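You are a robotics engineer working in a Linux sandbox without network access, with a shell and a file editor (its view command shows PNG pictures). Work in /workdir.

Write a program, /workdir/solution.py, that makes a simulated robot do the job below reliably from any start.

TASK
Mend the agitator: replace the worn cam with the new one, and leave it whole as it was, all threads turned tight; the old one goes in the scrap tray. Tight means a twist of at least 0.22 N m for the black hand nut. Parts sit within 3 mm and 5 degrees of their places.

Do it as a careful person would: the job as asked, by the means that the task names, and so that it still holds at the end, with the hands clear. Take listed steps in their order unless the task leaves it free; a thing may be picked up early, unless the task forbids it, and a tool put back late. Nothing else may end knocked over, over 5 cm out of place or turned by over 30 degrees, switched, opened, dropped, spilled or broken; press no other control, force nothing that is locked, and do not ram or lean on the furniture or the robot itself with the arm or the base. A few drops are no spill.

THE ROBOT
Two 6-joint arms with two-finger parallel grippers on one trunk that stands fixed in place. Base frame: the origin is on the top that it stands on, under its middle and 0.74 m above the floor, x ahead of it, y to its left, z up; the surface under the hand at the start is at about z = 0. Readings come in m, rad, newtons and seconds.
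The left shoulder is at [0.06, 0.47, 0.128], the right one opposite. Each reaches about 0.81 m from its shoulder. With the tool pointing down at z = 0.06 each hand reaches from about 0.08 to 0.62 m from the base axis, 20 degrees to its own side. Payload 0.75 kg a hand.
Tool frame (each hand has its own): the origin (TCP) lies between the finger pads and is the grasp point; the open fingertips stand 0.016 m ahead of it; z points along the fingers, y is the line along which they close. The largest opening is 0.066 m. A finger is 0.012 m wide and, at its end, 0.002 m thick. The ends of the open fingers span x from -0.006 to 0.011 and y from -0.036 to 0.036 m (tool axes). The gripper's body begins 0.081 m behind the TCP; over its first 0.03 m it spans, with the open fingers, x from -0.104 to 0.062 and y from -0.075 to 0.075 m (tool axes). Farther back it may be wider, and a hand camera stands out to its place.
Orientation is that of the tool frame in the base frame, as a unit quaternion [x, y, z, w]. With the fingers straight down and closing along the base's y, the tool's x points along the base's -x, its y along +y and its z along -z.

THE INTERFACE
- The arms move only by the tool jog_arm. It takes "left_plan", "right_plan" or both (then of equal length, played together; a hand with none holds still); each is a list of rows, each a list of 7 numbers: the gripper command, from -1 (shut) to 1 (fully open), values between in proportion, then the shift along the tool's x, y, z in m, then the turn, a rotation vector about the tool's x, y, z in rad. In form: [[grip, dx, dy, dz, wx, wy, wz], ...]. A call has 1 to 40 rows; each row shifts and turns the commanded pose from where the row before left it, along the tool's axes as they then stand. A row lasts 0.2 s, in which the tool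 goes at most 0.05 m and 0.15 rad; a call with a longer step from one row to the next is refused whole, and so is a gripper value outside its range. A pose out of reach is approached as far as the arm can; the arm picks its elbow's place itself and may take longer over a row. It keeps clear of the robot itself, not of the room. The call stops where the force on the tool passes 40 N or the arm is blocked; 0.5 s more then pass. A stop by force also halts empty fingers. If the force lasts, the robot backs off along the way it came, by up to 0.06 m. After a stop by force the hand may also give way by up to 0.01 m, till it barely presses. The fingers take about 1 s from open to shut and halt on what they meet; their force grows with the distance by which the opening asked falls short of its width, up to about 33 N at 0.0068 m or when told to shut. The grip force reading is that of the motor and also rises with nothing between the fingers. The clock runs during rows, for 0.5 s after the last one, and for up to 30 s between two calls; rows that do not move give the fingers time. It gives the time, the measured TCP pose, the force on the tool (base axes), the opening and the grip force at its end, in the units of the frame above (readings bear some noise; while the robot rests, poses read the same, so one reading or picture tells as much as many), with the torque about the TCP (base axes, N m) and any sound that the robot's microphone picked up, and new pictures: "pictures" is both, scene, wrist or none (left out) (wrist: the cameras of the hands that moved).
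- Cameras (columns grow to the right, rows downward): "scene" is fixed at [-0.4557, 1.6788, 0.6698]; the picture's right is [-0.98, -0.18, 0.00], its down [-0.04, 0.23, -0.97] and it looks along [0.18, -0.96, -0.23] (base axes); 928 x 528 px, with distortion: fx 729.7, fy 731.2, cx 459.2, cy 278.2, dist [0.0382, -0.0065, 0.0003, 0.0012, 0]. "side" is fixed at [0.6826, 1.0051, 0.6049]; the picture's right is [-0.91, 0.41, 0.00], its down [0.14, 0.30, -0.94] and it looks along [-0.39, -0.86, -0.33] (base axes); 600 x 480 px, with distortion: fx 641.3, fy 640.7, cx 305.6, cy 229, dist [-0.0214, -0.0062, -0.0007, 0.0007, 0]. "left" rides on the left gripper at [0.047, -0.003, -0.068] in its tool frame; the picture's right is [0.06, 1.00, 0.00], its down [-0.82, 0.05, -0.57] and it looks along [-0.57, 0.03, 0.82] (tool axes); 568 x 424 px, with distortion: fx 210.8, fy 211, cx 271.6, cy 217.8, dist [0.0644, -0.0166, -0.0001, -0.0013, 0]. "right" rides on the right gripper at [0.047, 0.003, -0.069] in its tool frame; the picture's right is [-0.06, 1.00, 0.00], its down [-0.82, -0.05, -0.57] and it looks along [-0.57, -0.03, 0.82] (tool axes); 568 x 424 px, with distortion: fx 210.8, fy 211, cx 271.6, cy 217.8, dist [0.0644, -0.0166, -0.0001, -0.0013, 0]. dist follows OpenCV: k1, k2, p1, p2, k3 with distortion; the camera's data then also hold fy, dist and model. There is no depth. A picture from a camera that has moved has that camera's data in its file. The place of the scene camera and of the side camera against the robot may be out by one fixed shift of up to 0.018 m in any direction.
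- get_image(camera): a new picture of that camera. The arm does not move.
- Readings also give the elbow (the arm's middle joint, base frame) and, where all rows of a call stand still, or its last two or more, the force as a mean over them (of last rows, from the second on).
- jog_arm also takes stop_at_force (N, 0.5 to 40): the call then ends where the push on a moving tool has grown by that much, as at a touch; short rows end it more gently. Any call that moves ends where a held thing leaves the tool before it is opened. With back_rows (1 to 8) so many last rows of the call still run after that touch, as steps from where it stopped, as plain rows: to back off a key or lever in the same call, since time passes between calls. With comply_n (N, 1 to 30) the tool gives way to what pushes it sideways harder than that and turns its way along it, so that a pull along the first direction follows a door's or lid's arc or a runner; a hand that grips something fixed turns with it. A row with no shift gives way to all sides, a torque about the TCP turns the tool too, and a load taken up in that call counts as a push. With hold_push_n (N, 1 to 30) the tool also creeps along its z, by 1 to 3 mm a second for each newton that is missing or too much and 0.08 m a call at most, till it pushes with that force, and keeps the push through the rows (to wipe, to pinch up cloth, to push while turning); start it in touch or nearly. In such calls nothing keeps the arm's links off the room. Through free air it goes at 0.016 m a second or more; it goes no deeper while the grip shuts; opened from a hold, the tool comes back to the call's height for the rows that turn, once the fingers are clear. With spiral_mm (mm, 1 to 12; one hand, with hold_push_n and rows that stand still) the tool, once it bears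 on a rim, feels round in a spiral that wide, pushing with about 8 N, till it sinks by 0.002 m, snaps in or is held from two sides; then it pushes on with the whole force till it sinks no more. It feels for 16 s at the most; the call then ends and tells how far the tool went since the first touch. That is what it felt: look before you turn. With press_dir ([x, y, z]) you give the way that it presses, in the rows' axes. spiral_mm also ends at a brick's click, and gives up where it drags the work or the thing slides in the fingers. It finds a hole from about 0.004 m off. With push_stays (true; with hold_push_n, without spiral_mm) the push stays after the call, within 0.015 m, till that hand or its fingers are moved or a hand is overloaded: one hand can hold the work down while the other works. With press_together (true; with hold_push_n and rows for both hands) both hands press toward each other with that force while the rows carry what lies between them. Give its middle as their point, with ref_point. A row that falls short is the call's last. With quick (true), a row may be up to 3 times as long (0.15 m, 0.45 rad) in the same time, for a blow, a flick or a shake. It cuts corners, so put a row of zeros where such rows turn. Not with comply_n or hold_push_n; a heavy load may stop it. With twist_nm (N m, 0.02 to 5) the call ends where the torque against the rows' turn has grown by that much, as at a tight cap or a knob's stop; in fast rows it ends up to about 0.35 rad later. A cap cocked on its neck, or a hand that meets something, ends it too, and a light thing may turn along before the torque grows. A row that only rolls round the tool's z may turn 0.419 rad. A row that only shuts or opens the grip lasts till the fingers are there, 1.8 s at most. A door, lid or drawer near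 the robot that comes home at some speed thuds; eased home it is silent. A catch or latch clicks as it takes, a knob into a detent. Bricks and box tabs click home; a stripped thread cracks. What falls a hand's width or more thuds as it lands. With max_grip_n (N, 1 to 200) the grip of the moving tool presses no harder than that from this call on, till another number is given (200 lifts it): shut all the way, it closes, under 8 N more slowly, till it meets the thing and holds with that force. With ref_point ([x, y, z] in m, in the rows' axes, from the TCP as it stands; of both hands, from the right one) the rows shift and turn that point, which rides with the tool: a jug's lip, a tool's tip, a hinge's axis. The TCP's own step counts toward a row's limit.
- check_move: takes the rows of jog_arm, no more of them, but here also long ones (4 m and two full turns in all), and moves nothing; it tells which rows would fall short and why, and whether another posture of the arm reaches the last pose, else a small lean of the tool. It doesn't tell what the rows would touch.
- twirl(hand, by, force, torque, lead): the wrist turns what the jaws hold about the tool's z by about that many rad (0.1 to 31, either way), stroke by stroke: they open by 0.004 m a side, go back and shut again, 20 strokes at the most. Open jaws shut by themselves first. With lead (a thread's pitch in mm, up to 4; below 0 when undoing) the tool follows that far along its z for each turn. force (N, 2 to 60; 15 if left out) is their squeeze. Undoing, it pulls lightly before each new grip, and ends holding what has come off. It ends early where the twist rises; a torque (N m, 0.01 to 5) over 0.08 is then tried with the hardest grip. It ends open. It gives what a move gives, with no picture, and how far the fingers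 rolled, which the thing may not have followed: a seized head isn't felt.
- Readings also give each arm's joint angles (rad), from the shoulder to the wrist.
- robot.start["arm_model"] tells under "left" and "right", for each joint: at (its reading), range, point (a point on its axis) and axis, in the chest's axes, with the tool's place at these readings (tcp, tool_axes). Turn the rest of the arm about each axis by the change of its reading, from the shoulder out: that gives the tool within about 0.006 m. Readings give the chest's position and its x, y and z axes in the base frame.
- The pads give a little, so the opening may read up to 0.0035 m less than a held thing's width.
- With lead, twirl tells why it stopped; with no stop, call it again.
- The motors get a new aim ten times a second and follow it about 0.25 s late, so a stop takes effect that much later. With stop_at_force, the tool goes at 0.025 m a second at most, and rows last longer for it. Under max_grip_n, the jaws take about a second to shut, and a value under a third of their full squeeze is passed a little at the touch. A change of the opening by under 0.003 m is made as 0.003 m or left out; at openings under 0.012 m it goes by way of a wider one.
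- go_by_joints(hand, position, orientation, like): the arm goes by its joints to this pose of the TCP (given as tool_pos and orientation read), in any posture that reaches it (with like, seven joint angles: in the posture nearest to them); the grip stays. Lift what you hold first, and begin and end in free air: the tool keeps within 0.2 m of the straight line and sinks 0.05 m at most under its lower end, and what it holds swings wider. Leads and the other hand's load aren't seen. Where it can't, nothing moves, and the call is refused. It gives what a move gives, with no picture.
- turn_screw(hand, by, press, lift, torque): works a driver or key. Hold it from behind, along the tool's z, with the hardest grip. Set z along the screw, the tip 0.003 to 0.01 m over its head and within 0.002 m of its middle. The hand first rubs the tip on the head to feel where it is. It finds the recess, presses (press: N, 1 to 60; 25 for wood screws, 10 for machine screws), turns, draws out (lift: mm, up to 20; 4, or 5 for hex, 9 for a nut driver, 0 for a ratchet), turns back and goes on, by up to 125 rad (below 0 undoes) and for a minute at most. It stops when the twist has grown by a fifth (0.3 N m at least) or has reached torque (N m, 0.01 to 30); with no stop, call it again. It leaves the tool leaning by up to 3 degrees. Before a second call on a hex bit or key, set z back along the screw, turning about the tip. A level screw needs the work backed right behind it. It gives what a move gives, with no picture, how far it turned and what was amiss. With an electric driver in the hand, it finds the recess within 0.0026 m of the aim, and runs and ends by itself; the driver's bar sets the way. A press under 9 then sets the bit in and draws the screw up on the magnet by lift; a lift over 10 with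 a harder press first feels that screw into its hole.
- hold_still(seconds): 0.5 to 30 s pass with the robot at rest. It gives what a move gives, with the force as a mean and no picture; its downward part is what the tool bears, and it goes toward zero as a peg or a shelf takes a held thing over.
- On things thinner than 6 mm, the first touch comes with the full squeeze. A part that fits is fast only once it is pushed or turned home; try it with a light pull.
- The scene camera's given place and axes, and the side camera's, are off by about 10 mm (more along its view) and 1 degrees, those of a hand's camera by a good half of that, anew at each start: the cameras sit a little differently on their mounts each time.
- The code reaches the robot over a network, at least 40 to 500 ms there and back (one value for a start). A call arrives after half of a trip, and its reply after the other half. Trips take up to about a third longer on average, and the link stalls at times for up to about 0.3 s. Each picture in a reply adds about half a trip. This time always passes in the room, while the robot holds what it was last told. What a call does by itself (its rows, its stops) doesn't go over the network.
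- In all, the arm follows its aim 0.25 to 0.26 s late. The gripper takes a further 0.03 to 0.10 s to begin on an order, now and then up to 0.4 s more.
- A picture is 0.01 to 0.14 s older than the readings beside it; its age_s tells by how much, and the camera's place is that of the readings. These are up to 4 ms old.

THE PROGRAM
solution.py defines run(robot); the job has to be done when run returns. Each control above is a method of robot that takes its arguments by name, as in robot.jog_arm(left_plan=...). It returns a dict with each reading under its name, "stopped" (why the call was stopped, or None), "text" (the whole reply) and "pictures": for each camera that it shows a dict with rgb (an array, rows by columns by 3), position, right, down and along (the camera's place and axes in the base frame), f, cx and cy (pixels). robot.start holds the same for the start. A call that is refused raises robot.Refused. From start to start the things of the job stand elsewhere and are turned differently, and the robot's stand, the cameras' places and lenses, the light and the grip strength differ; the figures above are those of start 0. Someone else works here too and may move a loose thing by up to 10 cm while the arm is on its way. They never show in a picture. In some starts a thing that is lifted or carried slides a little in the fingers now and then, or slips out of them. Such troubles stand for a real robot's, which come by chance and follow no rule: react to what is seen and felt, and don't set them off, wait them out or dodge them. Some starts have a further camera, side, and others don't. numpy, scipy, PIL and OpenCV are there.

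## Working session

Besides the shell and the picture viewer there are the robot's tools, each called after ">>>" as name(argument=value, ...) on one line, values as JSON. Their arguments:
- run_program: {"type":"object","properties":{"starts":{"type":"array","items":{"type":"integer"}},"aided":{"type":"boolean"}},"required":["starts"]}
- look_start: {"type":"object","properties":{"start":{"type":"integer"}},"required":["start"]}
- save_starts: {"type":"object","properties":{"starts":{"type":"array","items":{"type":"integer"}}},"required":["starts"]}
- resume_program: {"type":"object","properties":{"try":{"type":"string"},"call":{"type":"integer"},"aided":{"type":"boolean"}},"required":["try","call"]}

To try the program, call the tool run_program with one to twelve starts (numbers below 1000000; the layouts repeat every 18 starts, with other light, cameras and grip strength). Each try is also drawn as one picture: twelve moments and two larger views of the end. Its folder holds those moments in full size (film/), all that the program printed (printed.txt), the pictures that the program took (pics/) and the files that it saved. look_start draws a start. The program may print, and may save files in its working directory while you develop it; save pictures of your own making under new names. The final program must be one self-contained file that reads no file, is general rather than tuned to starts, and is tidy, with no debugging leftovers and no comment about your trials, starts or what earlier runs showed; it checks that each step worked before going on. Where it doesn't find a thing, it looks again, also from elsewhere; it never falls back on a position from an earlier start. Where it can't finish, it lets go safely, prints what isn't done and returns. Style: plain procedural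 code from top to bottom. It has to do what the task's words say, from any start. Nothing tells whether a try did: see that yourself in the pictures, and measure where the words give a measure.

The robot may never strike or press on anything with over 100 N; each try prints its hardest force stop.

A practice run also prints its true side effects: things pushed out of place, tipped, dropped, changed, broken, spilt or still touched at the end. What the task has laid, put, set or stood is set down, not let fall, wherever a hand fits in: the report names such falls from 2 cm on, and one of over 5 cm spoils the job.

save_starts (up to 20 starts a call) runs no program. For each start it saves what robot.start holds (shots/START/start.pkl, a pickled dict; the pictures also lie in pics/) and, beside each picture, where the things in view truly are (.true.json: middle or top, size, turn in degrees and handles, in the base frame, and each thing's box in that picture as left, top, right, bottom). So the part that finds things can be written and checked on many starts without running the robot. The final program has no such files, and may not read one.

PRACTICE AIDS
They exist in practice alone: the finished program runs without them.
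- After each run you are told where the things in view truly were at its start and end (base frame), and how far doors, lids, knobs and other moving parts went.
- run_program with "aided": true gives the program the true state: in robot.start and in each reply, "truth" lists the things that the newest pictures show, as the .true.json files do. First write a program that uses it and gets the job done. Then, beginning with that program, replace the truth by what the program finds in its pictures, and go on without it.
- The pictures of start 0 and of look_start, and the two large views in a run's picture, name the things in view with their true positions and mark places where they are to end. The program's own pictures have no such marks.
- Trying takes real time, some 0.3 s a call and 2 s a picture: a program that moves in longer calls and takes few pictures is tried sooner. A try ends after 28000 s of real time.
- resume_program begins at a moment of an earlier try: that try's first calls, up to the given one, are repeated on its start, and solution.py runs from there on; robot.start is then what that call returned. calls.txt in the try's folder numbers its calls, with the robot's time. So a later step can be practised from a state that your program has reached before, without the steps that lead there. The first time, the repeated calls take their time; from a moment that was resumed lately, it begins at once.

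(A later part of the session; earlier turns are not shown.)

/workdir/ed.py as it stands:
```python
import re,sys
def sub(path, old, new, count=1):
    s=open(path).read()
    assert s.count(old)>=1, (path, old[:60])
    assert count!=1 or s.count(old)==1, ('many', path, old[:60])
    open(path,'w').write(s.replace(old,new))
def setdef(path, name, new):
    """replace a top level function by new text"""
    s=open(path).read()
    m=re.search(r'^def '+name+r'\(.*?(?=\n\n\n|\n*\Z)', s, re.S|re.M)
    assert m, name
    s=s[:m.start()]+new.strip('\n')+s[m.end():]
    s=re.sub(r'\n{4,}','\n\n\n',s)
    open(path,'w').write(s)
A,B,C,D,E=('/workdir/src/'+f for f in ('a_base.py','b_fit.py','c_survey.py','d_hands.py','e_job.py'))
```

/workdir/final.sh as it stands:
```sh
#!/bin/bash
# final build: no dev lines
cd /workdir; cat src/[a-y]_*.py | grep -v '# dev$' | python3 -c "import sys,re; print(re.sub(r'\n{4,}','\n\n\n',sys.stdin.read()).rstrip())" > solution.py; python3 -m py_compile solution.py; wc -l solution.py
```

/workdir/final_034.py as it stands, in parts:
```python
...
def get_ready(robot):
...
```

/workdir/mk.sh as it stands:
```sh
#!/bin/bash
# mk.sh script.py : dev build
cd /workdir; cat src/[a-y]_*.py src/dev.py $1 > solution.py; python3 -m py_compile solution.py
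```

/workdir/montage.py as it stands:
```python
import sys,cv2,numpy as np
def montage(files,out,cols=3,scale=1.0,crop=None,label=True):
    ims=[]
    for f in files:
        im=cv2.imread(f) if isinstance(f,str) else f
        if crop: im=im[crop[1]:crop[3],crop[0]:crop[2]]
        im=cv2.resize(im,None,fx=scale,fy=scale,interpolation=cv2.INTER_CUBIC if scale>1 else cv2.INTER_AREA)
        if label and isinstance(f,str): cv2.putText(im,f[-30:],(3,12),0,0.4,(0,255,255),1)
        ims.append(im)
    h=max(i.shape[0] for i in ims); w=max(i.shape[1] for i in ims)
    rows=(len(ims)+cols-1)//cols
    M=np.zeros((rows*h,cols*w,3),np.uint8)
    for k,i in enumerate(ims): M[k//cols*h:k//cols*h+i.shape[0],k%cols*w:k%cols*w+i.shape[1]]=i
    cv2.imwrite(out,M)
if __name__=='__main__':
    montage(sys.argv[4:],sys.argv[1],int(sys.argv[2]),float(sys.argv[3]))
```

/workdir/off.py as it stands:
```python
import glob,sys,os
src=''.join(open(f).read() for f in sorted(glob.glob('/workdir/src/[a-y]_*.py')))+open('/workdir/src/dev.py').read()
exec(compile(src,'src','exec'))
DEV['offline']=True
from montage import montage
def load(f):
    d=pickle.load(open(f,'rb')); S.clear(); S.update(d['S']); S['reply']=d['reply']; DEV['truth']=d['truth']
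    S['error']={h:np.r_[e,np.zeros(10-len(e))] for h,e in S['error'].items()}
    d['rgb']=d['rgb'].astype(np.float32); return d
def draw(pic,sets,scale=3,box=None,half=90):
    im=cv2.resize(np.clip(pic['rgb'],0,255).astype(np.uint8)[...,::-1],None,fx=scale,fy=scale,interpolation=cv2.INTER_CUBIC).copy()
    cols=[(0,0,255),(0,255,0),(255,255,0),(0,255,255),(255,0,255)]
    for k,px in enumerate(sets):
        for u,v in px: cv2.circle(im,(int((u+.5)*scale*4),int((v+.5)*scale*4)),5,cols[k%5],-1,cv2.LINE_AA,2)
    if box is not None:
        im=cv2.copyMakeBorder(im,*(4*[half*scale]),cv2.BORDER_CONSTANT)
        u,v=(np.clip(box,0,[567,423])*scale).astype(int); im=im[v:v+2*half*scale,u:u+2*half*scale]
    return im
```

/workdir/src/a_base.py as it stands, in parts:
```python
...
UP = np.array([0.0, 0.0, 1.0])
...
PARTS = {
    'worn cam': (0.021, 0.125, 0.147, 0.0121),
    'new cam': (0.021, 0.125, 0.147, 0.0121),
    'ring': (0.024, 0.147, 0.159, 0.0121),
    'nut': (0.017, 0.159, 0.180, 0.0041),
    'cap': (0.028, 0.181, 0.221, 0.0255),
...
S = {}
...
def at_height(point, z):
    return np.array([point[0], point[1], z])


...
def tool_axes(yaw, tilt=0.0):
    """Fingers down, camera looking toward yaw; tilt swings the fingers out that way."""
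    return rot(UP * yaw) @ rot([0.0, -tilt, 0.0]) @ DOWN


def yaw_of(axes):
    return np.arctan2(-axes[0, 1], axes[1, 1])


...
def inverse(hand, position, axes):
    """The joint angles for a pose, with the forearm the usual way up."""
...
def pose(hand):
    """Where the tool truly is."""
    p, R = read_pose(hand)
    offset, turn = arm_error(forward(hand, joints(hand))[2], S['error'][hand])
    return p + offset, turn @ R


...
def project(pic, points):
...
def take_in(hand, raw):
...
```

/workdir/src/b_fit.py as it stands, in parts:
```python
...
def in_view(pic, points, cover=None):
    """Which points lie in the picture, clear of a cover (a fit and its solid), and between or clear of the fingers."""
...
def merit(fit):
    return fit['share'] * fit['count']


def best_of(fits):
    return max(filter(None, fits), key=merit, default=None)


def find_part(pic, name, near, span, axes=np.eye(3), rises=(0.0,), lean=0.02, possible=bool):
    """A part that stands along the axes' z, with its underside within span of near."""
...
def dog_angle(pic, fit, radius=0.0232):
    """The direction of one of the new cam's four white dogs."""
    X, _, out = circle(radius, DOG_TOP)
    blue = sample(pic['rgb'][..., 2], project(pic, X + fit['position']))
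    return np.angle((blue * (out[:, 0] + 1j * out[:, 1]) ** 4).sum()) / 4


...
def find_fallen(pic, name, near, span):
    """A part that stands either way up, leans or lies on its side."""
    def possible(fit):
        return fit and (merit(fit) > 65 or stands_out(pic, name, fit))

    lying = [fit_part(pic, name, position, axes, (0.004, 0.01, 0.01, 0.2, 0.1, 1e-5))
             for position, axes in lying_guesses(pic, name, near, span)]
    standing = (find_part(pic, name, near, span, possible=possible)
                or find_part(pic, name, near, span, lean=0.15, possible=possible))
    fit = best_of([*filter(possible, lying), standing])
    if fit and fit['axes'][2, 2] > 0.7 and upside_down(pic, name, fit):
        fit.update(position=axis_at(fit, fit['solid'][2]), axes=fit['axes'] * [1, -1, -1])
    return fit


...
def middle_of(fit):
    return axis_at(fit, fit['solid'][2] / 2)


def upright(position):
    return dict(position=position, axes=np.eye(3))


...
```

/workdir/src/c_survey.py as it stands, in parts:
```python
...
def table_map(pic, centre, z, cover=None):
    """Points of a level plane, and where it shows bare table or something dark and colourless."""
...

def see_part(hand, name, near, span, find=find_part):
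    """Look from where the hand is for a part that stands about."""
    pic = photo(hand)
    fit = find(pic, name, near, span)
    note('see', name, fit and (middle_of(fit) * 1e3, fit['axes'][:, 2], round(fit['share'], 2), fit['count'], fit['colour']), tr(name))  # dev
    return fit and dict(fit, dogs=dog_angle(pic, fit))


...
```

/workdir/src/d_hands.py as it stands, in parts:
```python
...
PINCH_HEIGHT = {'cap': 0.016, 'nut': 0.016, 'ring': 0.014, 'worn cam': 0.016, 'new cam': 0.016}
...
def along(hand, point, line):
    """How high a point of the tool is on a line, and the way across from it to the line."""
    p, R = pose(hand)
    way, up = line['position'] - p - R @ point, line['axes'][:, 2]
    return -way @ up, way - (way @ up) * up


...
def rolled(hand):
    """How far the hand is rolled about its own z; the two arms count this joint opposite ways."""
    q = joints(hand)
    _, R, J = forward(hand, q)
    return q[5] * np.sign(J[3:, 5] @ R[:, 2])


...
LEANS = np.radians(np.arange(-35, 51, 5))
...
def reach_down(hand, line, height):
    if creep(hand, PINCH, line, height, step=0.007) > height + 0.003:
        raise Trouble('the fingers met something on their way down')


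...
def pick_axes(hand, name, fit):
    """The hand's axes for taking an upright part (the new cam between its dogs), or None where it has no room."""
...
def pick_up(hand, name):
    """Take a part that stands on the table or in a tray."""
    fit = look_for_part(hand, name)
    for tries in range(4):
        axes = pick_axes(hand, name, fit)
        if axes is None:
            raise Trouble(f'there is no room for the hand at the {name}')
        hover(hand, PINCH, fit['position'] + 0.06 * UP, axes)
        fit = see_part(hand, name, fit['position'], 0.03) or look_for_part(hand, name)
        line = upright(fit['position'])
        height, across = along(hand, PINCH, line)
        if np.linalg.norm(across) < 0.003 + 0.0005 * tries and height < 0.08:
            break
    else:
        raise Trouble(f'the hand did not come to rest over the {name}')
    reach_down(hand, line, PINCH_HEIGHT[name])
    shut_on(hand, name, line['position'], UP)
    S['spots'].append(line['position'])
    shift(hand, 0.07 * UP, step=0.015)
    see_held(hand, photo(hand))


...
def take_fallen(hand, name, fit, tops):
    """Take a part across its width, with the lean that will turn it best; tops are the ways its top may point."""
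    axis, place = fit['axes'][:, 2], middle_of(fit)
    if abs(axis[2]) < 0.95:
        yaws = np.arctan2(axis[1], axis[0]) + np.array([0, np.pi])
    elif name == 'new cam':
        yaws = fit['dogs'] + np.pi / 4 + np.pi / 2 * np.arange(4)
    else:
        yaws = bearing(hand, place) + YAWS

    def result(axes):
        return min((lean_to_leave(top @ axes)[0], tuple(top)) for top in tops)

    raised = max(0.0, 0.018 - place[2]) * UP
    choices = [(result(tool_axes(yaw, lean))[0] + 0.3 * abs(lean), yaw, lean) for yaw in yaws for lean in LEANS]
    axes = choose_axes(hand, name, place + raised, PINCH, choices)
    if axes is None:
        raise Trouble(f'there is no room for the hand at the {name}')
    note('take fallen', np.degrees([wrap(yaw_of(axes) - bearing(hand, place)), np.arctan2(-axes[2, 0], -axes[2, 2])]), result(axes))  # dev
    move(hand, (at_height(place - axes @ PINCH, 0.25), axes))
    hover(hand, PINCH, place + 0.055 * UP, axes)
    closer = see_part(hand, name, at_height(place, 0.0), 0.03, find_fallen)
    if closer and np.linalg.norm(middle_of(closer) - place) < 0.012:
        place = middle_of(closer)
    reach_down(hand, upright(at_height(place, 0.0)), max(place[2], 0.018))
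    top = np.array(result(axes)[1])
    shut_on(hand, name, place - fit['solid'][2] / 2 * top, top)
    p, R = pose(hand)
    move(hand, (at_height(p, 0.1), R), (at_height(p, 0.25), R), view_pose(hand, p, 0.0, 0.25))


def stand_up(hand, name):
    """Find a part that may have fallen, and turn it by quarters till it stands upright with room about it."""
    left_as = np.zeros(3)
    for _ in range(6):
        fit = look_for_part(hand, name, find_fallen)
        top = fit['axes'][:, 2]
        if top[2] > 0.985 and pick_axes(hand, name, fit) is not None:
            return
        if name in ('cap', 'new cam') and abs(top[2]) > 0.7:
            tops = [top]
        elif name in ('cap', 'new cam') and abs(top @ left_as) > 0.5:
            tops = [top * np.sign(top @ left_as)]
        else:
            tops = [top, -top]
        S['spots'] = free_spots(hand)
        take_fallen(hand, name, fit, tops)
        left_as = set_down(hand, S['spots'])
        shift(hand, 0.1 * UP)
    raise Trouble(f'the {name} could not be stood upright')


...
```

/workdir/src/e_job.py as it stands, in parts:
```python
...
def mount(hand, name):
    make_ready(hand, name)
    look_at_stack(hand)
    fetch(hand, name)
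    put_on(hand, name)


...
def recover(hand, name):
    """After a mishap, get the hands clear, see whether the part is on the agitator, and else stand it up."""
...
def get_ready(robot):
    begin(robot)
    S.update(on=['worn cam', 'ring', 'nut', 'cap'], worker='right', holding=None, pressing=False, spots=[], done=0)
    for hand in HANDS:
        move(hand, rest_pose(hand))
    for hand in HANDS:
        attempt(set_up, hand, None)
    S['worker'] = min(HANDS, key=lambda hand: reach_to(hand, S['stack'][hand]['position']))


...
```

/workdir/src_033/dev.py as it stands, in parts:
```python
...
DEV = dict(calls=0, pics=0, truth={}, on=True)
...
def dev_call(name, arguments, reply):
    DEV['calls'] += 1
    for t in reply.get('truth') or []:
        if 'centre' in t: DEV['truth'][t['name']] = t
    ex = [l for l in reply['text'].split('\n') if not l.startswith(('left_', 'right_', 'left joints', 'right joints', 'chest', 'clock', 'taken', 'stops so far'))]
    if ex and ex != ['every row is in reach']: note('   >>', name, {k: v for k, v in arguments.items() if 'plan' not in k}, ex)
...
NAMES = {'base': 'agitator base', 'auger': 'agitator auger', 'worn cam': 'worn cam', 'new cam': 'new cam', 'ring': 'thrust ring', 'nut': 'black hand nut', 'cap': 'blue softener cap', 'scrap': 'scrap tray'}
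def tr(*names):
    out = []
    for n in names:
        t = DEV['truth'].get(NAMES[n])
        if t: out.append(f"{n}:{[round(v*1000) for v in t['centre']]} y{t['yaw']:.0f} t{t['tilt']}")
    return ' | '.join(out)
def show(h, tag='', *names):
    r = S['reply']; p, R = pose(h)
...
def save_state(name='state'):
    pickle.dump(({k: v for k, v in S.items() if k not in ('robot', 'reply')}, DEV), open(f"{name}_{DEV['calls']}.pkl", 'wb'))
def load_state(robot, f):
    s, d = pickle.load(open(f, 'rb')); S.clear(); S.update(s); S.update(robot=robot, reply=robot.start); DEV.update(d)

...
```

```bash
cd /workdir && python3 - <<'EOF'
import glob
from montage import montage
fs=sorted(glob.glob('runs/034_start222/pics/*.png'))
print(len(fs)); print(' '.join(f.split('/')[-1][:-4] for f in fs))
EOF
awk '$4=="get_image" {printf "%s:%s ", $1,$2}' runs/034_start222/calls.txt
```

```text
149
000_left 000_right 000_scene 000_side 005_left 007_left 009_left 012_left 014_left 018_right 020_right 023_right 025_right 027_right 031_right 045_left 048_left 053_left 069_left 080_left 081_left 089_left 091_left 094_left 100_right 113_left 116_left 120_left 181_left 189_left 193_left 195_left 199_left 221_left 229_left 237_right 239_right 242_right 247_right 274_right 277_right 285_right 287_right 290_left 293_left 295_left 297_left 301_left 310_left 313_left 317_left 354_left 358_left 359_left 361_left 365_left 393_left 395_left 396_left 399_right 411_left 412_left 415_left 417_left 419_left 422_left 427_left 437_left 439_left 443_left 446_left 475_left 479_left 481_left 483_left 485_left 489_left 498_left 500_left 505_left 584_left 587_left 590_left 592_left 594_left 600_left 602_left 604_left 609_left 611_left 613_left 615_left 617_left 619_left 621_left 625_left 628_left 630_left 635_left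 637_left 639_left 641_left 643_left 645_left 647_left 649_left 651_left 653_left 655_left 657_left 659_left 667_left 668_left 674_left 676_left 680_right 691_left 694_left 696_left 698_left 700_left 702_left 704_left 706_left 708_left 710_left 712_left 714_left 716_left 718_left 725_left 726_left 733_left 735_left 737_left 742_left 762_left 764_left 768_right 780_left 782_left 784_left 786_left 791_left 801_left 803_left 807_left 829_left 836_left
4:6.7 6:8.2 8:10.2 10:11.9 12:13.8 15:19.2 17:20.9 19:23.0 21:24.8 23:26.4 26:33.1 37:51.4 39:54.4 43:59.4 57:71.0 66:84.8 67:85.1 73:94.8 75:97.2 77:99.1 82:105.4 93:123.3 95:126.2 99:131.4 151:215.9 159:225.8 162:231.6 164:234.5 168:239.8 188:256.7 196:267.6 203:282.1 205:284.2 207:287.2 212:294.4 238:316.4 240:320.2 248:328.7 250:331.2 253:334.6 255:337.6 257:340.4 259:341.7 263:345.7 272:353.9 274:361.2 278:367.1 314:395.8 317:402.1 318:402.3 320:403.3 324:408.6 351:431.3 353:432.7 354:432.9 357:439.4 368:458.3 369:458.6 372:464.0 374:466.9 376:469.5 378:470.8 383:477.1 393:485.8 395:488.5 399:494.1 401:496.5 430:519.6 433:525.0 435:528.0 437:530.0 439:531.3 443:535.5 452:543.6 454:546.3 458:552.0 534:679.8 537:685.3 539:688.4 541:691.0 543:692.3 549:700.3 551:702.5 553:703.7 558:709.9 560:712.2 562:713.4 564:715.2 566:716.9 568:718.2 570:719.7 574:724.0 576:726.2 578:727.4 583:733.5 585:735.7 587:736.9 589:738.6 591:740.2 593:741.6 595:743.0 597:745.4 599:748.7 601:751.6 603:753.5 605:755.9 607:758.0 614:768.1 615:768.4 621:779.3 623:780.7 627:786.0 638:804.1 640:807.0 642:809.6 644:810.8 646:812.4 648:814.5 650:815.9 652:818.4 654:821.7 656:823.5 658:825.5 660:827.5 662:830.0 664:832.1 671:842.2 672:842.4 678:853.3 680:854.7 682:856.5 687:862.1 707:885.5 709:887.0 713:892.9 724:910.9 726:914.1 728:916.1 730:917.4 735:923.4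 745:932.5 747:935.0 751:940.4 772:958.4 779:973.3 
```

```bash
cd /workdir && python3 - <<'EOF'
from montage import montage
n='048 053 069 089 091 094 590 592 594 600 602 604 609 611 613 615 733 735 737 742'.split()
montage([f'runs/034_start222/pics/{k}_left.png' for k in n],'/tmp/m222.png',4,0.62)
EOF
```

```text
(no output)
```

View /tmp/m222.png

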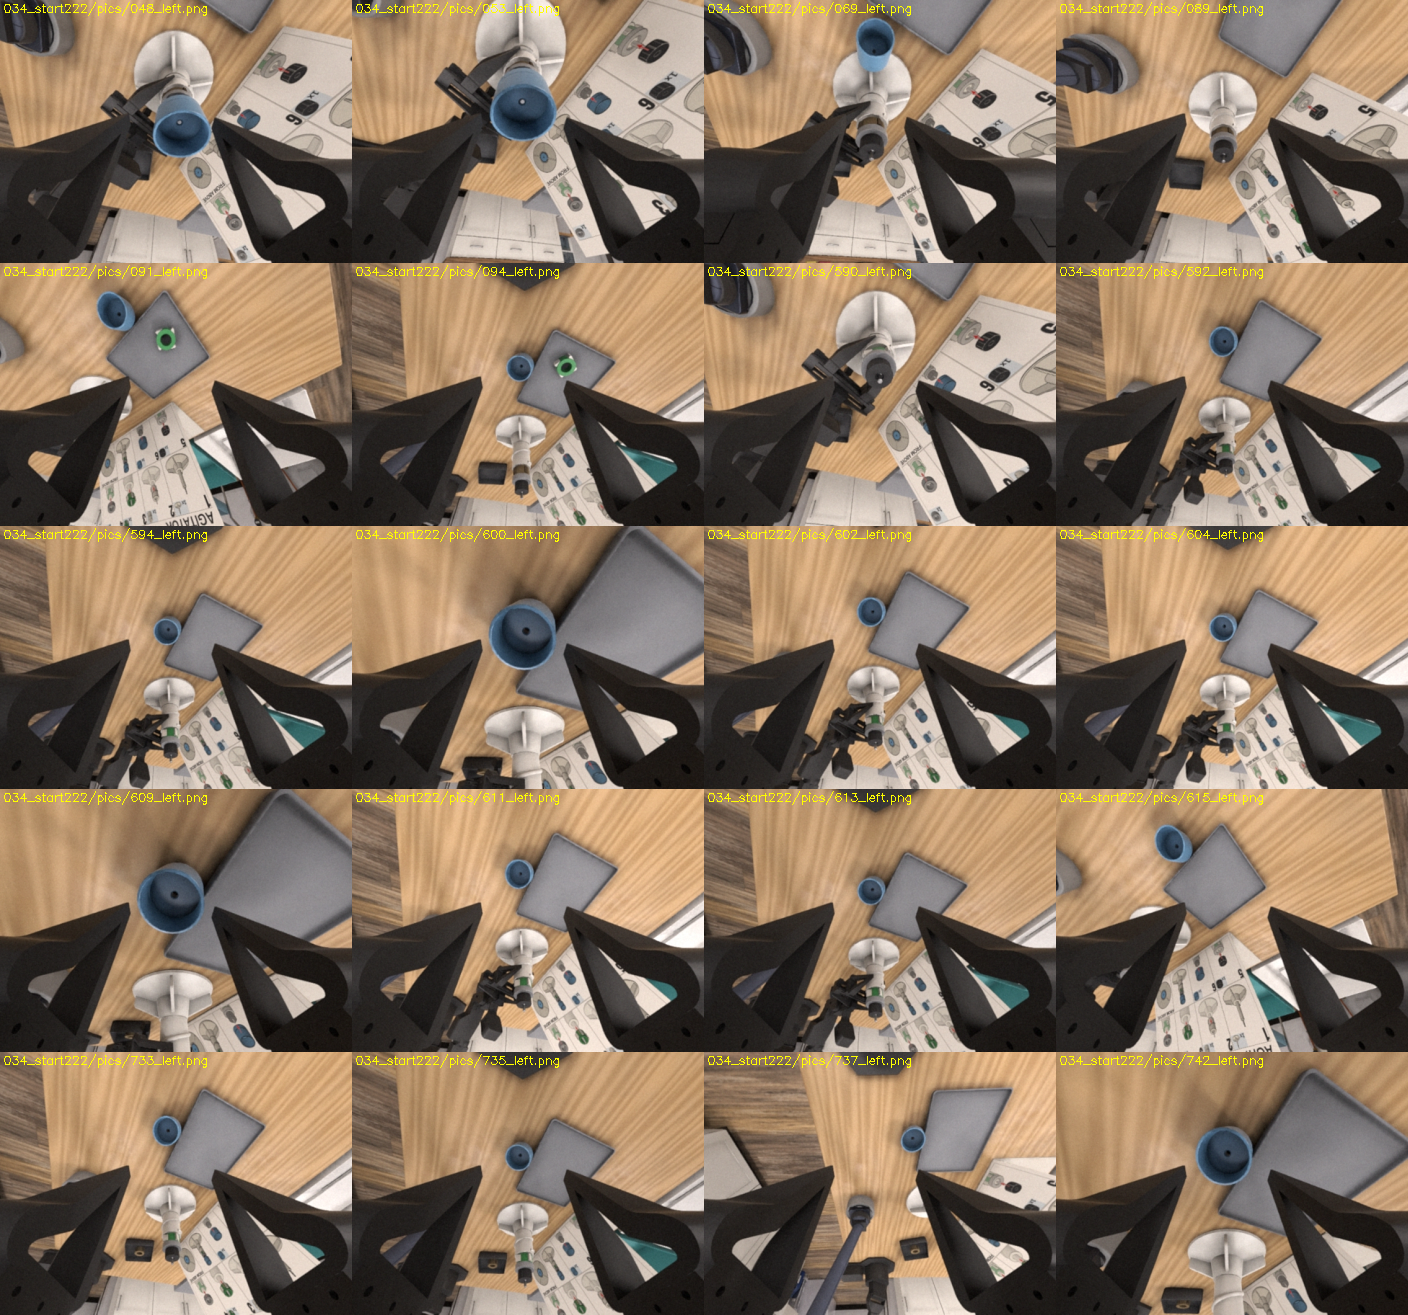

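```bash
cd /workdir; cat > k2.py <<'EOF'
def run(robot):
    get_ready(robot)
    save_state('ready')
    raise SystemError('calibration only')
EOF
./mk.sh k2.py; cat runs/034_start222/pics/600_left.json
```

```text
{"position": [0.1253, 0.2897, 0.1311], "right": [0.9042, 0.4262, 0.027], "down": [0.3143, -0.707, 0.6335], "along": [0.2892, -0.5643, -0.7733], "f": 210.8, "cx": 271.6, "cy": 217.8, "fy": 211.0, "dist": [0.0644, -0.0166, -0.0001, -0.0013, 0], "model": "radial", "age_s": 0.024}
```

>>> run_program(starts=[218,222], aided=true)

```text
start 218: the program crashed; ended at 38 s after 24 calls; force stops 0; side effects: none; picture: runs/035_start218/film.png
truly, at the start (base frame, m): agitator base middle [0.228, -0.017, 0.096], turned -127.0 degrees; agitator auger middle [0.228, -0.017, 0.09], turned -127.0 degrees; new cam middle [0.295, 0.285, 0.016], turned -90.0 degrees; thrust ring middle [0.228, -0.017, 0.153], turned -127.0 degrees; black hand nut middle [0.228, -0.017, 0.169], turned -127.0 degrees; blue softener cap middle [0.228, -0.017, 0.201], turned -127.0 degrees; worn cam middle [0.228, -0.017, 0.136], turned -127.0 degrees; scrap tray top [0.307, -0.251, 0.005], turned -83.0 degrees; scrap tray middle [0.307, -0.251, 0.015], turned -83.0 degrees; spares tray middle [0.315, 0.24, 0.007], turned -90.0 degrees; agitator leaflet middle [0.528, -0.023, 0.133], turned -93.0 degrees
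truly, at the end (base frame, m): agitator base middle [0.228, -0.017, 0.096], turned -127.0 degrees; agitator auger middle [0.228, -0.017, 0.09], turned -127.0 degrees; new cam middle [0.295, 0.285, 0.016], turned -90.0 degrees; thrust ring middle [0.228, -0.017, 0.153], turned -127.0 degrees; black hand nut middle [0.228, -0.017, 0.169], turned -127.0 degrees; blue softener cap middle [0.228, -0.017, 0.201], turned -127.0 degrees; worn cam middle [0.228, -0.017, 0.136], turned -127.0 degrees; scrap tray top [0.307, -0.251, 0.005], turned -83.0 degrees; scrap tray middle [0.307, -0.251, 0.015], turned -83.0 degrees; spares tray middle [0.315, 0.24, 0.007], turned -90.0 degrees
Traceback (most recent call last):
  File "solution.py", line 1922, in run
    raise SystemError('calibration only')
SystemError: calibration only

start 222: the program crashed; ended at 32 s after 24 calls; force stops 0; side effects: none; picture: runs/035_start222/film.png
truly, at the start (base frame, m): agitator base middle [0.252, 0.007, 0.096], turned -109.0 degrees; agitator auger middle [0.252, 0.007, 0.09], turned -109.0 degrees; new cam middle [0.245, 0.285, 0.016], turned -90.0 degrees; thrust ring middle [0.252, 0.007, 0.153], turned -109.0 degrees; black hand nut middle [0.252, 0.007, 0.169], turned -109.0 degrees; blue softener cap middle [0.252, 0.007, 0.201], turned -109.0 degrees; worn cam middle [0.252, 0.007, 0.136], turned -109.0 degrees; scrap tray top [0.241, -0.277, 0.005], turned -75.0 degrees; spares tray middle [0.265, 0.24, 0.007], turned -90.0 degrees; agitator leaflet middle [0.494, -0.036, 0.133], turned -90.0 degrees; scrap tray middle [0.241, -0.277, 0.015], turned -75.0 degrees
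truly, at the end (base frame, m): agitator base middle [0.252, 0.007, 0.096], turned -109.0 degrees; agitator auger middle [0.252, 0.007, 0.09], turned -109.0 degrees; new cam middle [0.245, 0.285, 0.016], turned -90.0 degrees; thrust ring middle [0.252, 0.007, 0.153], turned -109.0 degrees; black hand nut middle [0.252, 0.007, 0.169], turned -109.0 degrees; blue softener cap middle [0.252, 0.007, 0.201], turned -109.0 degrees; worn cam middle [0.252, 0.007, 0.136], turned -109.0 degrees; scrap tray top [0.241, -0.277, 0.005], turned -75.0 degrees; scrap tray middle [0.241, -0.277, 0.015], turned -75.0 degrees; spares tray middle [0.265, 0.24, 0.007], turned -90.0 degrees
Traceback (most recent call last):
  File "solution.py", line 1922, in run
    raise SystemError('calibration only')
SystemError: calibration only
```

```bash
cd /workdir && cat > t36.py <<'EOF'
exec(open('off.py').read())
import json
from PIL import Image
note=lambda *a: None
dev_fit=lambda *a: None
def from_png(ready, f):
    S.clear(); S.update(pickle.load(open(ready+'/ready_24.pkl','rb'))[0])
    S['reply']=pickle.load(open(ready+'/p010.pkl','rb'))['reply']
    hand=f.split('_')[-1][:-4]; raw=json.load(open(f[:-4]+'.json')); raw['rgb']=np.array(Image.open(f).convert('RGB'))
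    pic=take_in(hand,raw)
    S['reply'][hand+'_joint angles']=np.insert(inverse(hand,*pic['read']),2,0)
    return take_in(hand,raw)
if __name__=='__main__':
  for k in '091 094 592 594 600 602 604 609 611 613 615 617 733 735 737 742'.split():
    pic=from_png('runs/035_start222',f'runs/034_start222/pics/{k}_left.png')
    near=np.array([.155,.24,0])
    out=[]
    for fit in (find_part(pic,'cap',near,.05), find_part(pic,'cap',near,.05,lean=.15), find_fallen(pic,'cap',near,.05)):
        out.append('%-46s'%('-' if not fit else '%s %s %.2f %d'%(np.round(fit['position']*1e3),np.round(np.degrees(fit['axes'][:2,2])),fit['share'],fit['count'])))
    print(k,*out)
EOF
python3 t36.py
```

```text
091 [149. 242.   4.] [-1.  0.] 0.45 49             [150. 242.   7.] [-13.   3.] 1.00 108          [149. 242.   4.] [-1.  0.] 0.45 49            
094 [145. 242.   2.] [-0. -0.] 0.47 51             [151. 243.   8.] [-14.   3.] 0.95 103          [145. 242.   2.] [-0. -0.] 0.47 51            
592 [144. 243.   1.] [-0.  1.] 0.46 50             [151. 243.   9.] [-14.   4.] 0.93 100          [143. 243.  41.] [ 0. -1.] 0.46 50            
594 [145. 242.   0.] [-1. -0.] 0.46 50             [150. 244.   8.] [-13.   4.] 0.94 102          [145. 242.   0.] [-1. -0.] 0.46 50            
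600 -                                              [152. 243.   7.] [-13.   1.] 0.79 85           [152. 243.   7.] [-13.   1.] 0.79 85          
602 [143. 243.   1.] [-0.  1.] 0.54 58             [151. 242.   8.] [-14.   5.] 0.94 102          [143. 243.   1.] [-0.  1.] 0.54 58            
604 -                                              [151. 243.   7.] [-14.   3.] 0.96 104          [151. 243.   7.] [-14.   3.] 0.96 104         
609 -                                              [151. 243.   7.] [-12.   2.] 0.76 82           [151. 243.   7.] [-12.   2.] 0.76 82          
611 [144. 242.  -2.] [-0.  1.] 0.47 51             [151. 243.   7.] [-14.   4.] 0.90 97           [144. 242.  -2.] [-0.  1.] 0.47 51            
613 [145. 243.   1.] [-0.  0.] 0.46 50             [151. 243.   7.] [-15.   3.] 0.96 104          [145. 243.   1.] [-0.  0.] 0.46 50            
615 [144. 244.   5.] [-1.  0.] 0.46 50             [150. 242.   7.] [-12.   4.] 0.96 104          [144. 244.   5.] [-1.  0.] 0.46 50            
617 -                                              [151. 243.   7.] [-15.   3.] 0.96 104          [151. 243.   7.] [-15.   3.] 0.96 104         
733 [143. 243.   0.] [-0.  1.] 0.52 56             [151. 244.   8.] [-13.   3.] 0.94 101          [143. 243.   0.] [-0.  1.] 0.52 56            
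735 -                                              [151. 244.   8.] [-14.   4.] 0.94 102          [151. 244.   8.] [-14.   4.] 0.94 102         
737 [148. 242.  -2.] [-0.  0.] 0.48 52             [150. 240.   7.] [-11.  10.] 0.80 86           [148. 242.  -2.] [-0.  0.] 0.48 52            
742 -                                              [147. 239.   3.] [-4.  7.] 0.50 54             [147. 239.   3.] [-4.  7.] 0.50 54            
```

```bash
cd /workdir; cat > t37.py <<'EOF'
exec(open('off.py').read())
from multiprocessing import Pool
note=lambda *a: None
dev_fit=lambda *a: None
idx=pickle.load(open('index.pkl','rb'))
def one(f):
    pic=load(f); out=[]
    if S['held'] or not .22<pic['tool'][0][2]<.27: return out
    for name in PARTS:
        t=DEV['truth'].get(NAMES[name])
        if not t or t['centre'][2]>.035 or t['tilt']>1: continue
        c=np.array(t['centre'])
        if np.linalg.norm((c-pic['tool'][0])[:2])>.075: continue
        a=find_part(pic,name,at_height(c,0),.04); b=find_part(pic,name,at_height(c,0),.04,lean=.15)
        if a and b: out.append((name,f,merit(b)/merit(a),np.degrees(np.arccos(b['axes'][2,2])),a['share']))
        else: out.append((name,f,0 if a else 9,0,0))
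    return out
fs=[f for f,d in sorted(idx.items()) if f[5:8] in('028','029') and not d['held'] and d['calls']>100]
with Pool(os.cpu_count()) as p: rows=sum(p.map(one,fs,8),[])
for name in PARTS:
    r=np.array([x[2:] for x in rows if x[0]==name])
    if len(r): print(name,len(r),'ratio',np.percentile(r[:,0],[5,50,95,99,100]),'tilt',np.percentile(r[:,1],[50,95,100]),'share',np.percentile(r[:,2],[0,5,50]),[( k,t,int(((r[:,0]>k)&(r[:,1]>t)).sum())) for k in(1.1,1.2,1.3) for t in (6,8)])
EOF
time OMP_NUM_THREADS=1 python3 t37.py
```

```text
new cam 53 ratio [0.98 1.06 1.3  1.41 1.44] tilt [ 2.8  13.69 16.2 ] share [0.77 0.8  0.83] [(1.1, 6, 12), (1.1, 8, 11), (1.2, 6, 6), (1.2, 8, 5), (1.3, 6, 3), (1.3, 8, 2)]
ring 48 ratio [0.98 1.04 1.22 1.26 1.29] tilt [3.68 7.77 8.59] share [0.8  0.81 0.85] [(1.1, 6, 9), (1.1, 8, 1), (1.2, 6, 2), (1.2, 8, 0), (1.3, 6, 0), (1.3, 8, 0)]
nut 60 ratio [0.84 0.98 1.08 1.13 1.13] tilt [3.09 4.27 5.82] share [0.75 0.8  0.88] [(1.1, 6, 0), (1.1, 8, 0), (1.2, 6, 0), (1.2, 8, 0), (1.3, 6, 0), (1.3, 8, 0)]
cap 63 ratio [0.87 1.   1.12 1.15 1.16] tilt [0.8  6.5  8.32] share [0.81 0.82 0.92] [(1.1, 6, 2), (1.1, 8, 0), (1.2, 6, 0), (1.2, 8, 0), (1.3, 6, 0), (1.3, 8, 0)]
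real	0m15.667s
user	0m25.569s
sys	0m1.532s
```

```bash
cd /workdir && cat > /tmp/e7.py <<'EOF'
exec(open('/workdir/ed.py').read())
sub(B,'''    standing = (find_part(pic, name, near, span, possible=possible)
                or find_part(pic, name, near, span, lean=0.15, possible=possible))
    fit = best_of([*filter(possible, lying), standing])
''','''    standing = find_part(pic, name, near, span, possible=possible)
    if standing is None or standing['share'] < 0.7:
        standing = best_of([standing, find_part(pic, name, near, span, lean=0.15, possible=possible)])
    fit = best_of([*filter(possible, lying), standing])
''')
sub(C,'''def see_part(hand, name, near, span, find=find_part):''','''def crowding(pic, fit):
    """What lies close beside a part, as a complex number: its size tells how much, half its angle which way."""
    points, bare, _ = table_map(pic, middle_of(fit), 0.0)
    way = (points - middle_of(fit)) @ [1, 1j, 0]
    beside = (np.abs(way) > 0.034) & (np.abs(way) < 0.05)
    return np.mean((in_view(pic, points[beside], fit) & ~bare[beside]) * np.exp(2j * np.angle(way[beside])))


def see_part(hand, name, near, span, find=find_part):''')
EOF
python3 /tmp/e7.py; cat > t38.py <<'EOF'
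__name__='x'
exec(open('t36.py').read())
idx=pickle.load(open('index.pkl','rb'))
for k in '091 094 592 594 600 602 604 609 611 613 615 617 733 735 737 742'.split():
    pic=from_png('runs/035_start222',f'runs/034_start222/pics/{k}_left.png')
    fit=find_fallen(pic,'cap',np.array([.155,.24,0]),.05); m=crowding(pic,fit)
    print(k,np.round(np.degrees(fit['axes'][:,2])),'%.3f %.0f'%(abs(m),np.degrees(np.angle(m)/2)))
rows=[]
for f,d in sorted(idx.items()):
    if f[5:8] in('024','029') and not d['held'] and d['calls']>60:
        pic=load(f)
        if S['held'] or not .22<pic['tool'][0][2]<.245: continue
        for name in PARTS:
            t=DEV['truth'].get(NAMES[name])
            if not t or t['centre'][2]>.035: continue
            c=np.array(t['centre'])
            if np.linalg.norm((c-pic['tool'][0])[:2])>.075: continue
            fit=find_fallen(pic,name,at_height(c,0),.04)
            if not fit: print('none',f,name,t['tilt']); continue
            m=crowding(pic,fit); tilt=np.degrees(np.arccos(fit['axes'][2,2]))
            rows.append((name,abs(m)))
            if abs(m)>.05 or (t['tilt']<2 and tilt>4): print(f,name,c*1e3,t['tilt'],'%.0f'%tilt,'%.3f %.0f'%(abs(m),np.degrees(np.angle(m)/2)))
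for name in PARTS:
    r=[x[1] for x in rows if x[0]==name]
    if r: print(name,len(r),np.percentile(r,[50,90,100])*100)
EOF
time python3 t38.py
```

```text
091 [-13.   3.  56.] 0.135 5
094 [-14.   3.  55.] 0.143 19
592 [-14.   4.  56.] 0.127 10
594 [-13.   4.  56.] 0.141 18
600 [-13.   1.  56.] 0.119 33
602 [-14.   5.  55.] 0.128 11
604 [-14.   3.  55.] 0.146 17
609 [-12.   2.  56.] 0.116 33
611 [-14.   4.  55.] 0.125 12
613 [-15.   3.  55.] 0.148 16
615 [-12.   4.  56.] 0.134 5
617 [-15.   3.  55.] 0.148 17
733 [-13.   3.  56.] 0.128 10
735 [-14.   4.  56.] 0.143 19
737 [-11.  10.  55.] 0.111 31
742 [-4.  7. 57.] 0.113 33
runs/024_start41/p021.pkl cap [ 156. -255.   20.] 0 0 0.064 -32
runs/024_start42/p021.pkl cap [191. 107.  27.] 90 90 0.163 -81
runs/024_start42/p038.pkl new cam [251. 118.  21.] 90 94 0.164 87
runs/024_start42/p038.pkl cap [187. 107.  27.] 90 91 0.146 -54
runs/024_start42/p047.pkl new cam [251. 119.  21.] 90 91 0.140 89
runs/024_start42/p047.pkl cap [187. 107.  27.] 90 90 0.123 -43
runs/024_start45/p016.pkl cap [ 168. -149.   20.] 0 180 0.000 0
runs/024_start45/p031.pkl worn cam [ 132. -111.   20.] 151 0 0.078 -62
none runs/024_start45/p046.pkl new cam 0
runs/024_start45/p055.pkl worn cam [ 132. -111.   20.] 151 0 0.068 -46
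runs/024_start45/p055.pkl cap [ 169. -150.   20.] 0 0 0.071 -38
runs/024_start47/p016.pkl cap [ 220. -170.   28.] 90 90 0.275 90
runs/024_start47/p021.pkl nut [ 239. -140.   15.] 19 16 0.158 77
runs/024_start47/p031.pkl worn cam [ 154. -155.   20.] 90 88 0.096 27
runs/024_start47/p031.pkl nut [ 241. -142.   15.] 17 16 0.145 75
runs/024_start51/p031.pkl ring [ 153. -111.    6.] 180 0 0.160 46
runs/024_start52/p047.pkl ring [158. 223.  11.] 180 0 0.149 80
runs/029_start109/p059.pkl ring [142. 249.   6.] 0 0 0.096 -63
runs/029_start113/p030.pkl nut [  73. -338.   11.] 0 1 0.155 88
runs/029_start113/p036.pkl nut [  73. -338.   11.] 0 1 0.156 90
worn cam 5 [6.78 8.9  9.6 ]
new cam 15 [ 0.41  9.83 16.4 ]
ring 14 [ 0.   13.3  16.04]
nut 15 [ 0.   15.55 15.75]
cap 21 [ 0.31 14.65 27.53]
real	0m26.802s
user	0m25.168s
sys	0m0.973s
```

```bash
cd /workdir && cat > t39.py <<'EOF'
exec(open('off.py').read())
dev_fit=lambda *a: None
ims=[]
for f,name in (('024_start45/p016','cap'),('024_start45/p031','worn cam'),('024_start45/p046','new cam'),('024_start45/p055','worn cam')):
    pic=load(f'runs/{f}.pkl'); t=DEV['truth'][NAMES[name]]; c=np.array(t['centre'])
    fit=find_fallen(pic,name,at_height(c,0),.04)
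    print(f,name,t['tilt'],fit and (middle_of(fit)*1e3,fit['axes'][:,2],fit['share'],fit['count']))
    for lean in (.02,.15):
        g=find_part(pic,name,at_height(c,0),.04,lean=lean); print('   ',lean,g and (g['axes'][:,2],g['share'],g['count']))
    sets=[project(pic,fit['edges'][0]@fit['axes'].T+fit['position'])] if fit and fit['axes'][2,2]>-.5 else []
    ims.append(draw(pic,sets,4,project(pic,c),42))
montage(ims,'/tmp/m.png',4)
EOF
python3 t39.py
```

```text
   cap tell 2.629 2.615
024_start45/p016 cap 0 (array([ 174.9 , -147.82,   20.9 ]), array([ 0.,  0., -1.]), np.float64(0.8875), 71)
    0.02 (array([-0., -0.,  1.]), np.float64(0.8875), 71)
    0.15 (array([-0.01, -0.01,  1.  ]), np.float64(0.8854166666666666), 85)
024_start45/p031 worn cam 151 (array([ 138.83, -111.06,    8.56]), array([ 0.01, -0.  ,  1.  ]), np.float64(0.8360655737704918), 102)
    0.02 (array([ 0.01, -0.  ,  1.  ]), np.float64(0.8360655737704918), 102)
    0.15 (array([ 0.02, -0.  ,  1.  ]), np.float64(0.8333333333333334), 100)
024_start45/p046 new cam 0 None
    0.02 None
    0.15 None
024_start45/p055 worn cam 151 (array([ 139.49, -111.19,    7.11]), array([0., 0., 1.]), np.float64(0.725925925925926), 98)
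    0.02 (array([0., 0., 1.]), np.float64(0.725925925925926), 98)
    0.15 (array([-0.05,  0.08,  1.  ]), np.float64(0.7426470588235294), 101)
```

View /tmp/m.png

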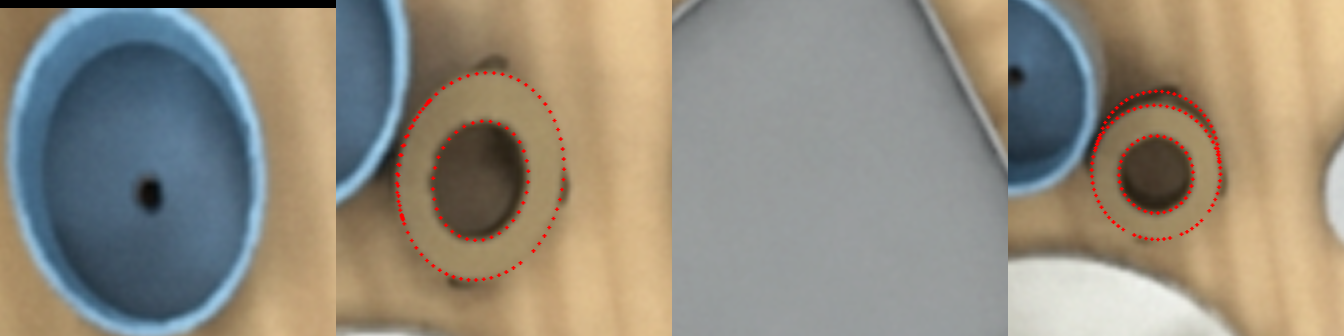

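```bash
cd /workdir && cat > /tmp/e8.py <<'EOF'
exec(open('/workdir/ed.py').read())
sub(C,"return fit and dict(fit, dogs=dog_angle(pic, fit))","return fit and dict(fit, dogs=dog_angle(pic, fit), pic=pic)")
sub(D,'''    axis, place = fit['axes'][:, 2], middle_of(fit)
    if abs(axis[2]) < 0.95:''','''    axis, place, crowd = fit['axes'][:, 2], middle_of(fit), crowding(fit['pic'], fit)
    if abs(axis[2]) < 0.95:''')
sub(D,'''    raised = max(0.0, 0.018 - place[2]) * UP
    choices = [(result(tool_axes(yaw, lean))[0] + 0.3 * abs(lean), yaw, lean) for yaw in yaws for lean in LEANS]
''','''    def hindrance(yaw):
        """What is seen in the fingers' way at this yaw, or has been felt there."""
        return -2 * (crowd * np.exp(-2j * yaw)).real + sum(0.6 * np.cos(yaw - tried) ** 8 for tried in S['tried'])

    raised = max(0.0, 0.018 - place[2]) * UP
    choices = [(result(tool_axes(yaw, lean))[0] + 0.3 * abs(lean) + hindrance(yaw), yaw, lean)
               for yaw in yaws for lean in LEANS]
''')
sub(D,'''    reach_down(hand, upright(at_height(place, 0.0)), max(place[2], 0.018))
''','''    S['tried'].append(yaw_of(axes))
    reach_down(hand, upright(at_height(place, 0.0)), max(place[2], 0.018))
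''')
sub(D,'''    reach_down(hand, line, PINCH_HEIGHT[name])
''','''    S['tried'].append(yaw_of(axes))
    reach_down(hand, line, PINCH_HEIGHT[name])
''')
sub(D,'''    p, R = pose(hand)
    S['held'][hand] = dict(name=name''','''    p, R = pose(hand)
    S['tried'].clear()
    S['held'][hand] = dict(name=name''')
sub(D,'''        if top[2] > 0.985 and pick_axes(hand, name, fit) is not None:
            return
''','''        free = left_as.any() or not (S['tried'] or abs(crowding(fit['pic'], fit)) > 0.08)
        if top[2] > 0.994 and free and pick_axes(hand, name, fit) is not None:
            return
''')
sub(E,'''    S.update(on=['worn cam', 'ring', 'nut', 'cap'], worker='right', holding=None, pressing=False, spots=[], done=0)
''','''    S.update(on=['worn cam', 'ring', 'nut', 'cap'], worker='right', holding=None, pressing=False)
    S.update(spots=[], tried=[], done=0)
''')
EOF
python3 /tmp/e8.py; python3 - <<'EOF'
s=open('/workdir/src/dev.py').read()
s=s.replace("    ex = [l for l","""    t = DEV['truth']
    if 'agitator base' in t and abs(t['agitator base']['yaw'] - DEV.get('byaw', 999)) > 2.5:
        DEV['byaw'] = t['agitator base']['yaw']; note('   base yaw', tr('base', 'auger', 'nut'), S['reply']['left_force'], S['reply']['right_force'])
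    ex = [l for l""",1)
open('/workdir/src/dev.py','w').write(s)
EOF
cat > r2.py <<'EOF'
_dc = dev_call
def dev_call(name, arguments, reply):
    _dc(name, arguments, reply)
    r = S['reply']
    note('   .', name, 'L', r['left_force'], r['left_tool_pos'][2], 'R', r['right_force'], r['right_torque'][2], round(rolled('right'), 2), r['right_grip_width'], tr('base', 'auger', 'nut'))
def run(robot):
    load_state(robot, '/workdir/runs/035_start218/ready_24.pkl')
    S.update(on=['new cam', 'ring', 'nut'], holding='left', pressing=True, tried=[], done=7, grip={'left': -1.0, 'right': -1.0})
    DEV['calls'] = 513
    note(robot.start['text'][:1500])
    try:
        recover('right', 'nut')
        mount('right', 'nut')
    except Trouble:
        note('GAVE UP', traceback.format_exc()[-900:])
EOF
./mk.sh r2.py
```

```text
(no output)
```

>>> resume_program(try="034_start218", call=513, aided=true)

```text
start 218: the program ran to its end; ended at 1032 s after 156 calls; force stops 0; side effects: agitator auger is still touched; picture: runs/036_start218/film.png
truly, at the start (base frame, m): agitator base middle [0.228, -0.017, 0.096], turned -127.0 degrees; agitator auger middle [0.228, -0.017, 0.09], turned -127.0 degrees; new cam middle [0.295, 0.285, 0.016], turned -90.0 degrees; thrust ring middle [0.228, -0.017, 0.153], turned -127.0 degrees; black hand nut middle [0.228, -0.017, 0.169], turned -127.0 degrees; blue softener cap middle [0.228, -0.017, 0.201], turned -127.0 degrees; worn cam middle [0.228, -0.017, 0.136], turned -127.0 degrees; scrap tray top [0.307, -0.251, 0.005], turned -83.0 degrees; scrap tray middle [0.307, -0.251, 0.015], turned -83.0 degrees; spares tray middle [0.315, 0.24, 0.007], turned -90.0 degrees; agitator leaflet middle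 [0.528, -0.023, 0.133], turned -93.0 degrees
truly, at the end (base frame, m): agitator base middle [0.24, -0.024, 0.096], turned -104.0 degrees; agitator auger middle [0.24, -0.024, 0.09], turned -130.0 degrees; new cam middle [0.24, -0.024, 0.136], turned -118.0 degrees; thrust ring middle [0.24, -0.024, 0.153], turned -127.0 degrees; black hand nut middle [0.24, -0.024, 0.169], turned -39.0 degrees; blue softener cap middle [0.119, -0.148, 0.02], turned -117.0 degrees; worn cam middle [0.307, -0.25, 0.016], turned -153.0 degrees; scrap tray top [0.307, -0.251, 0.005], turned -83.0 degrees; scrap tray middle [0.307, -0.251, 0.015], turned -83.0 degrees; agitator leaflet middle [0.528, -0.023, 0.133], turned -93.0 degrees; spares tray middle [0.315, 0.24, 0.007], turned -90.0 degrees
The nut is tight, at a twist of 0.49 N m.
```

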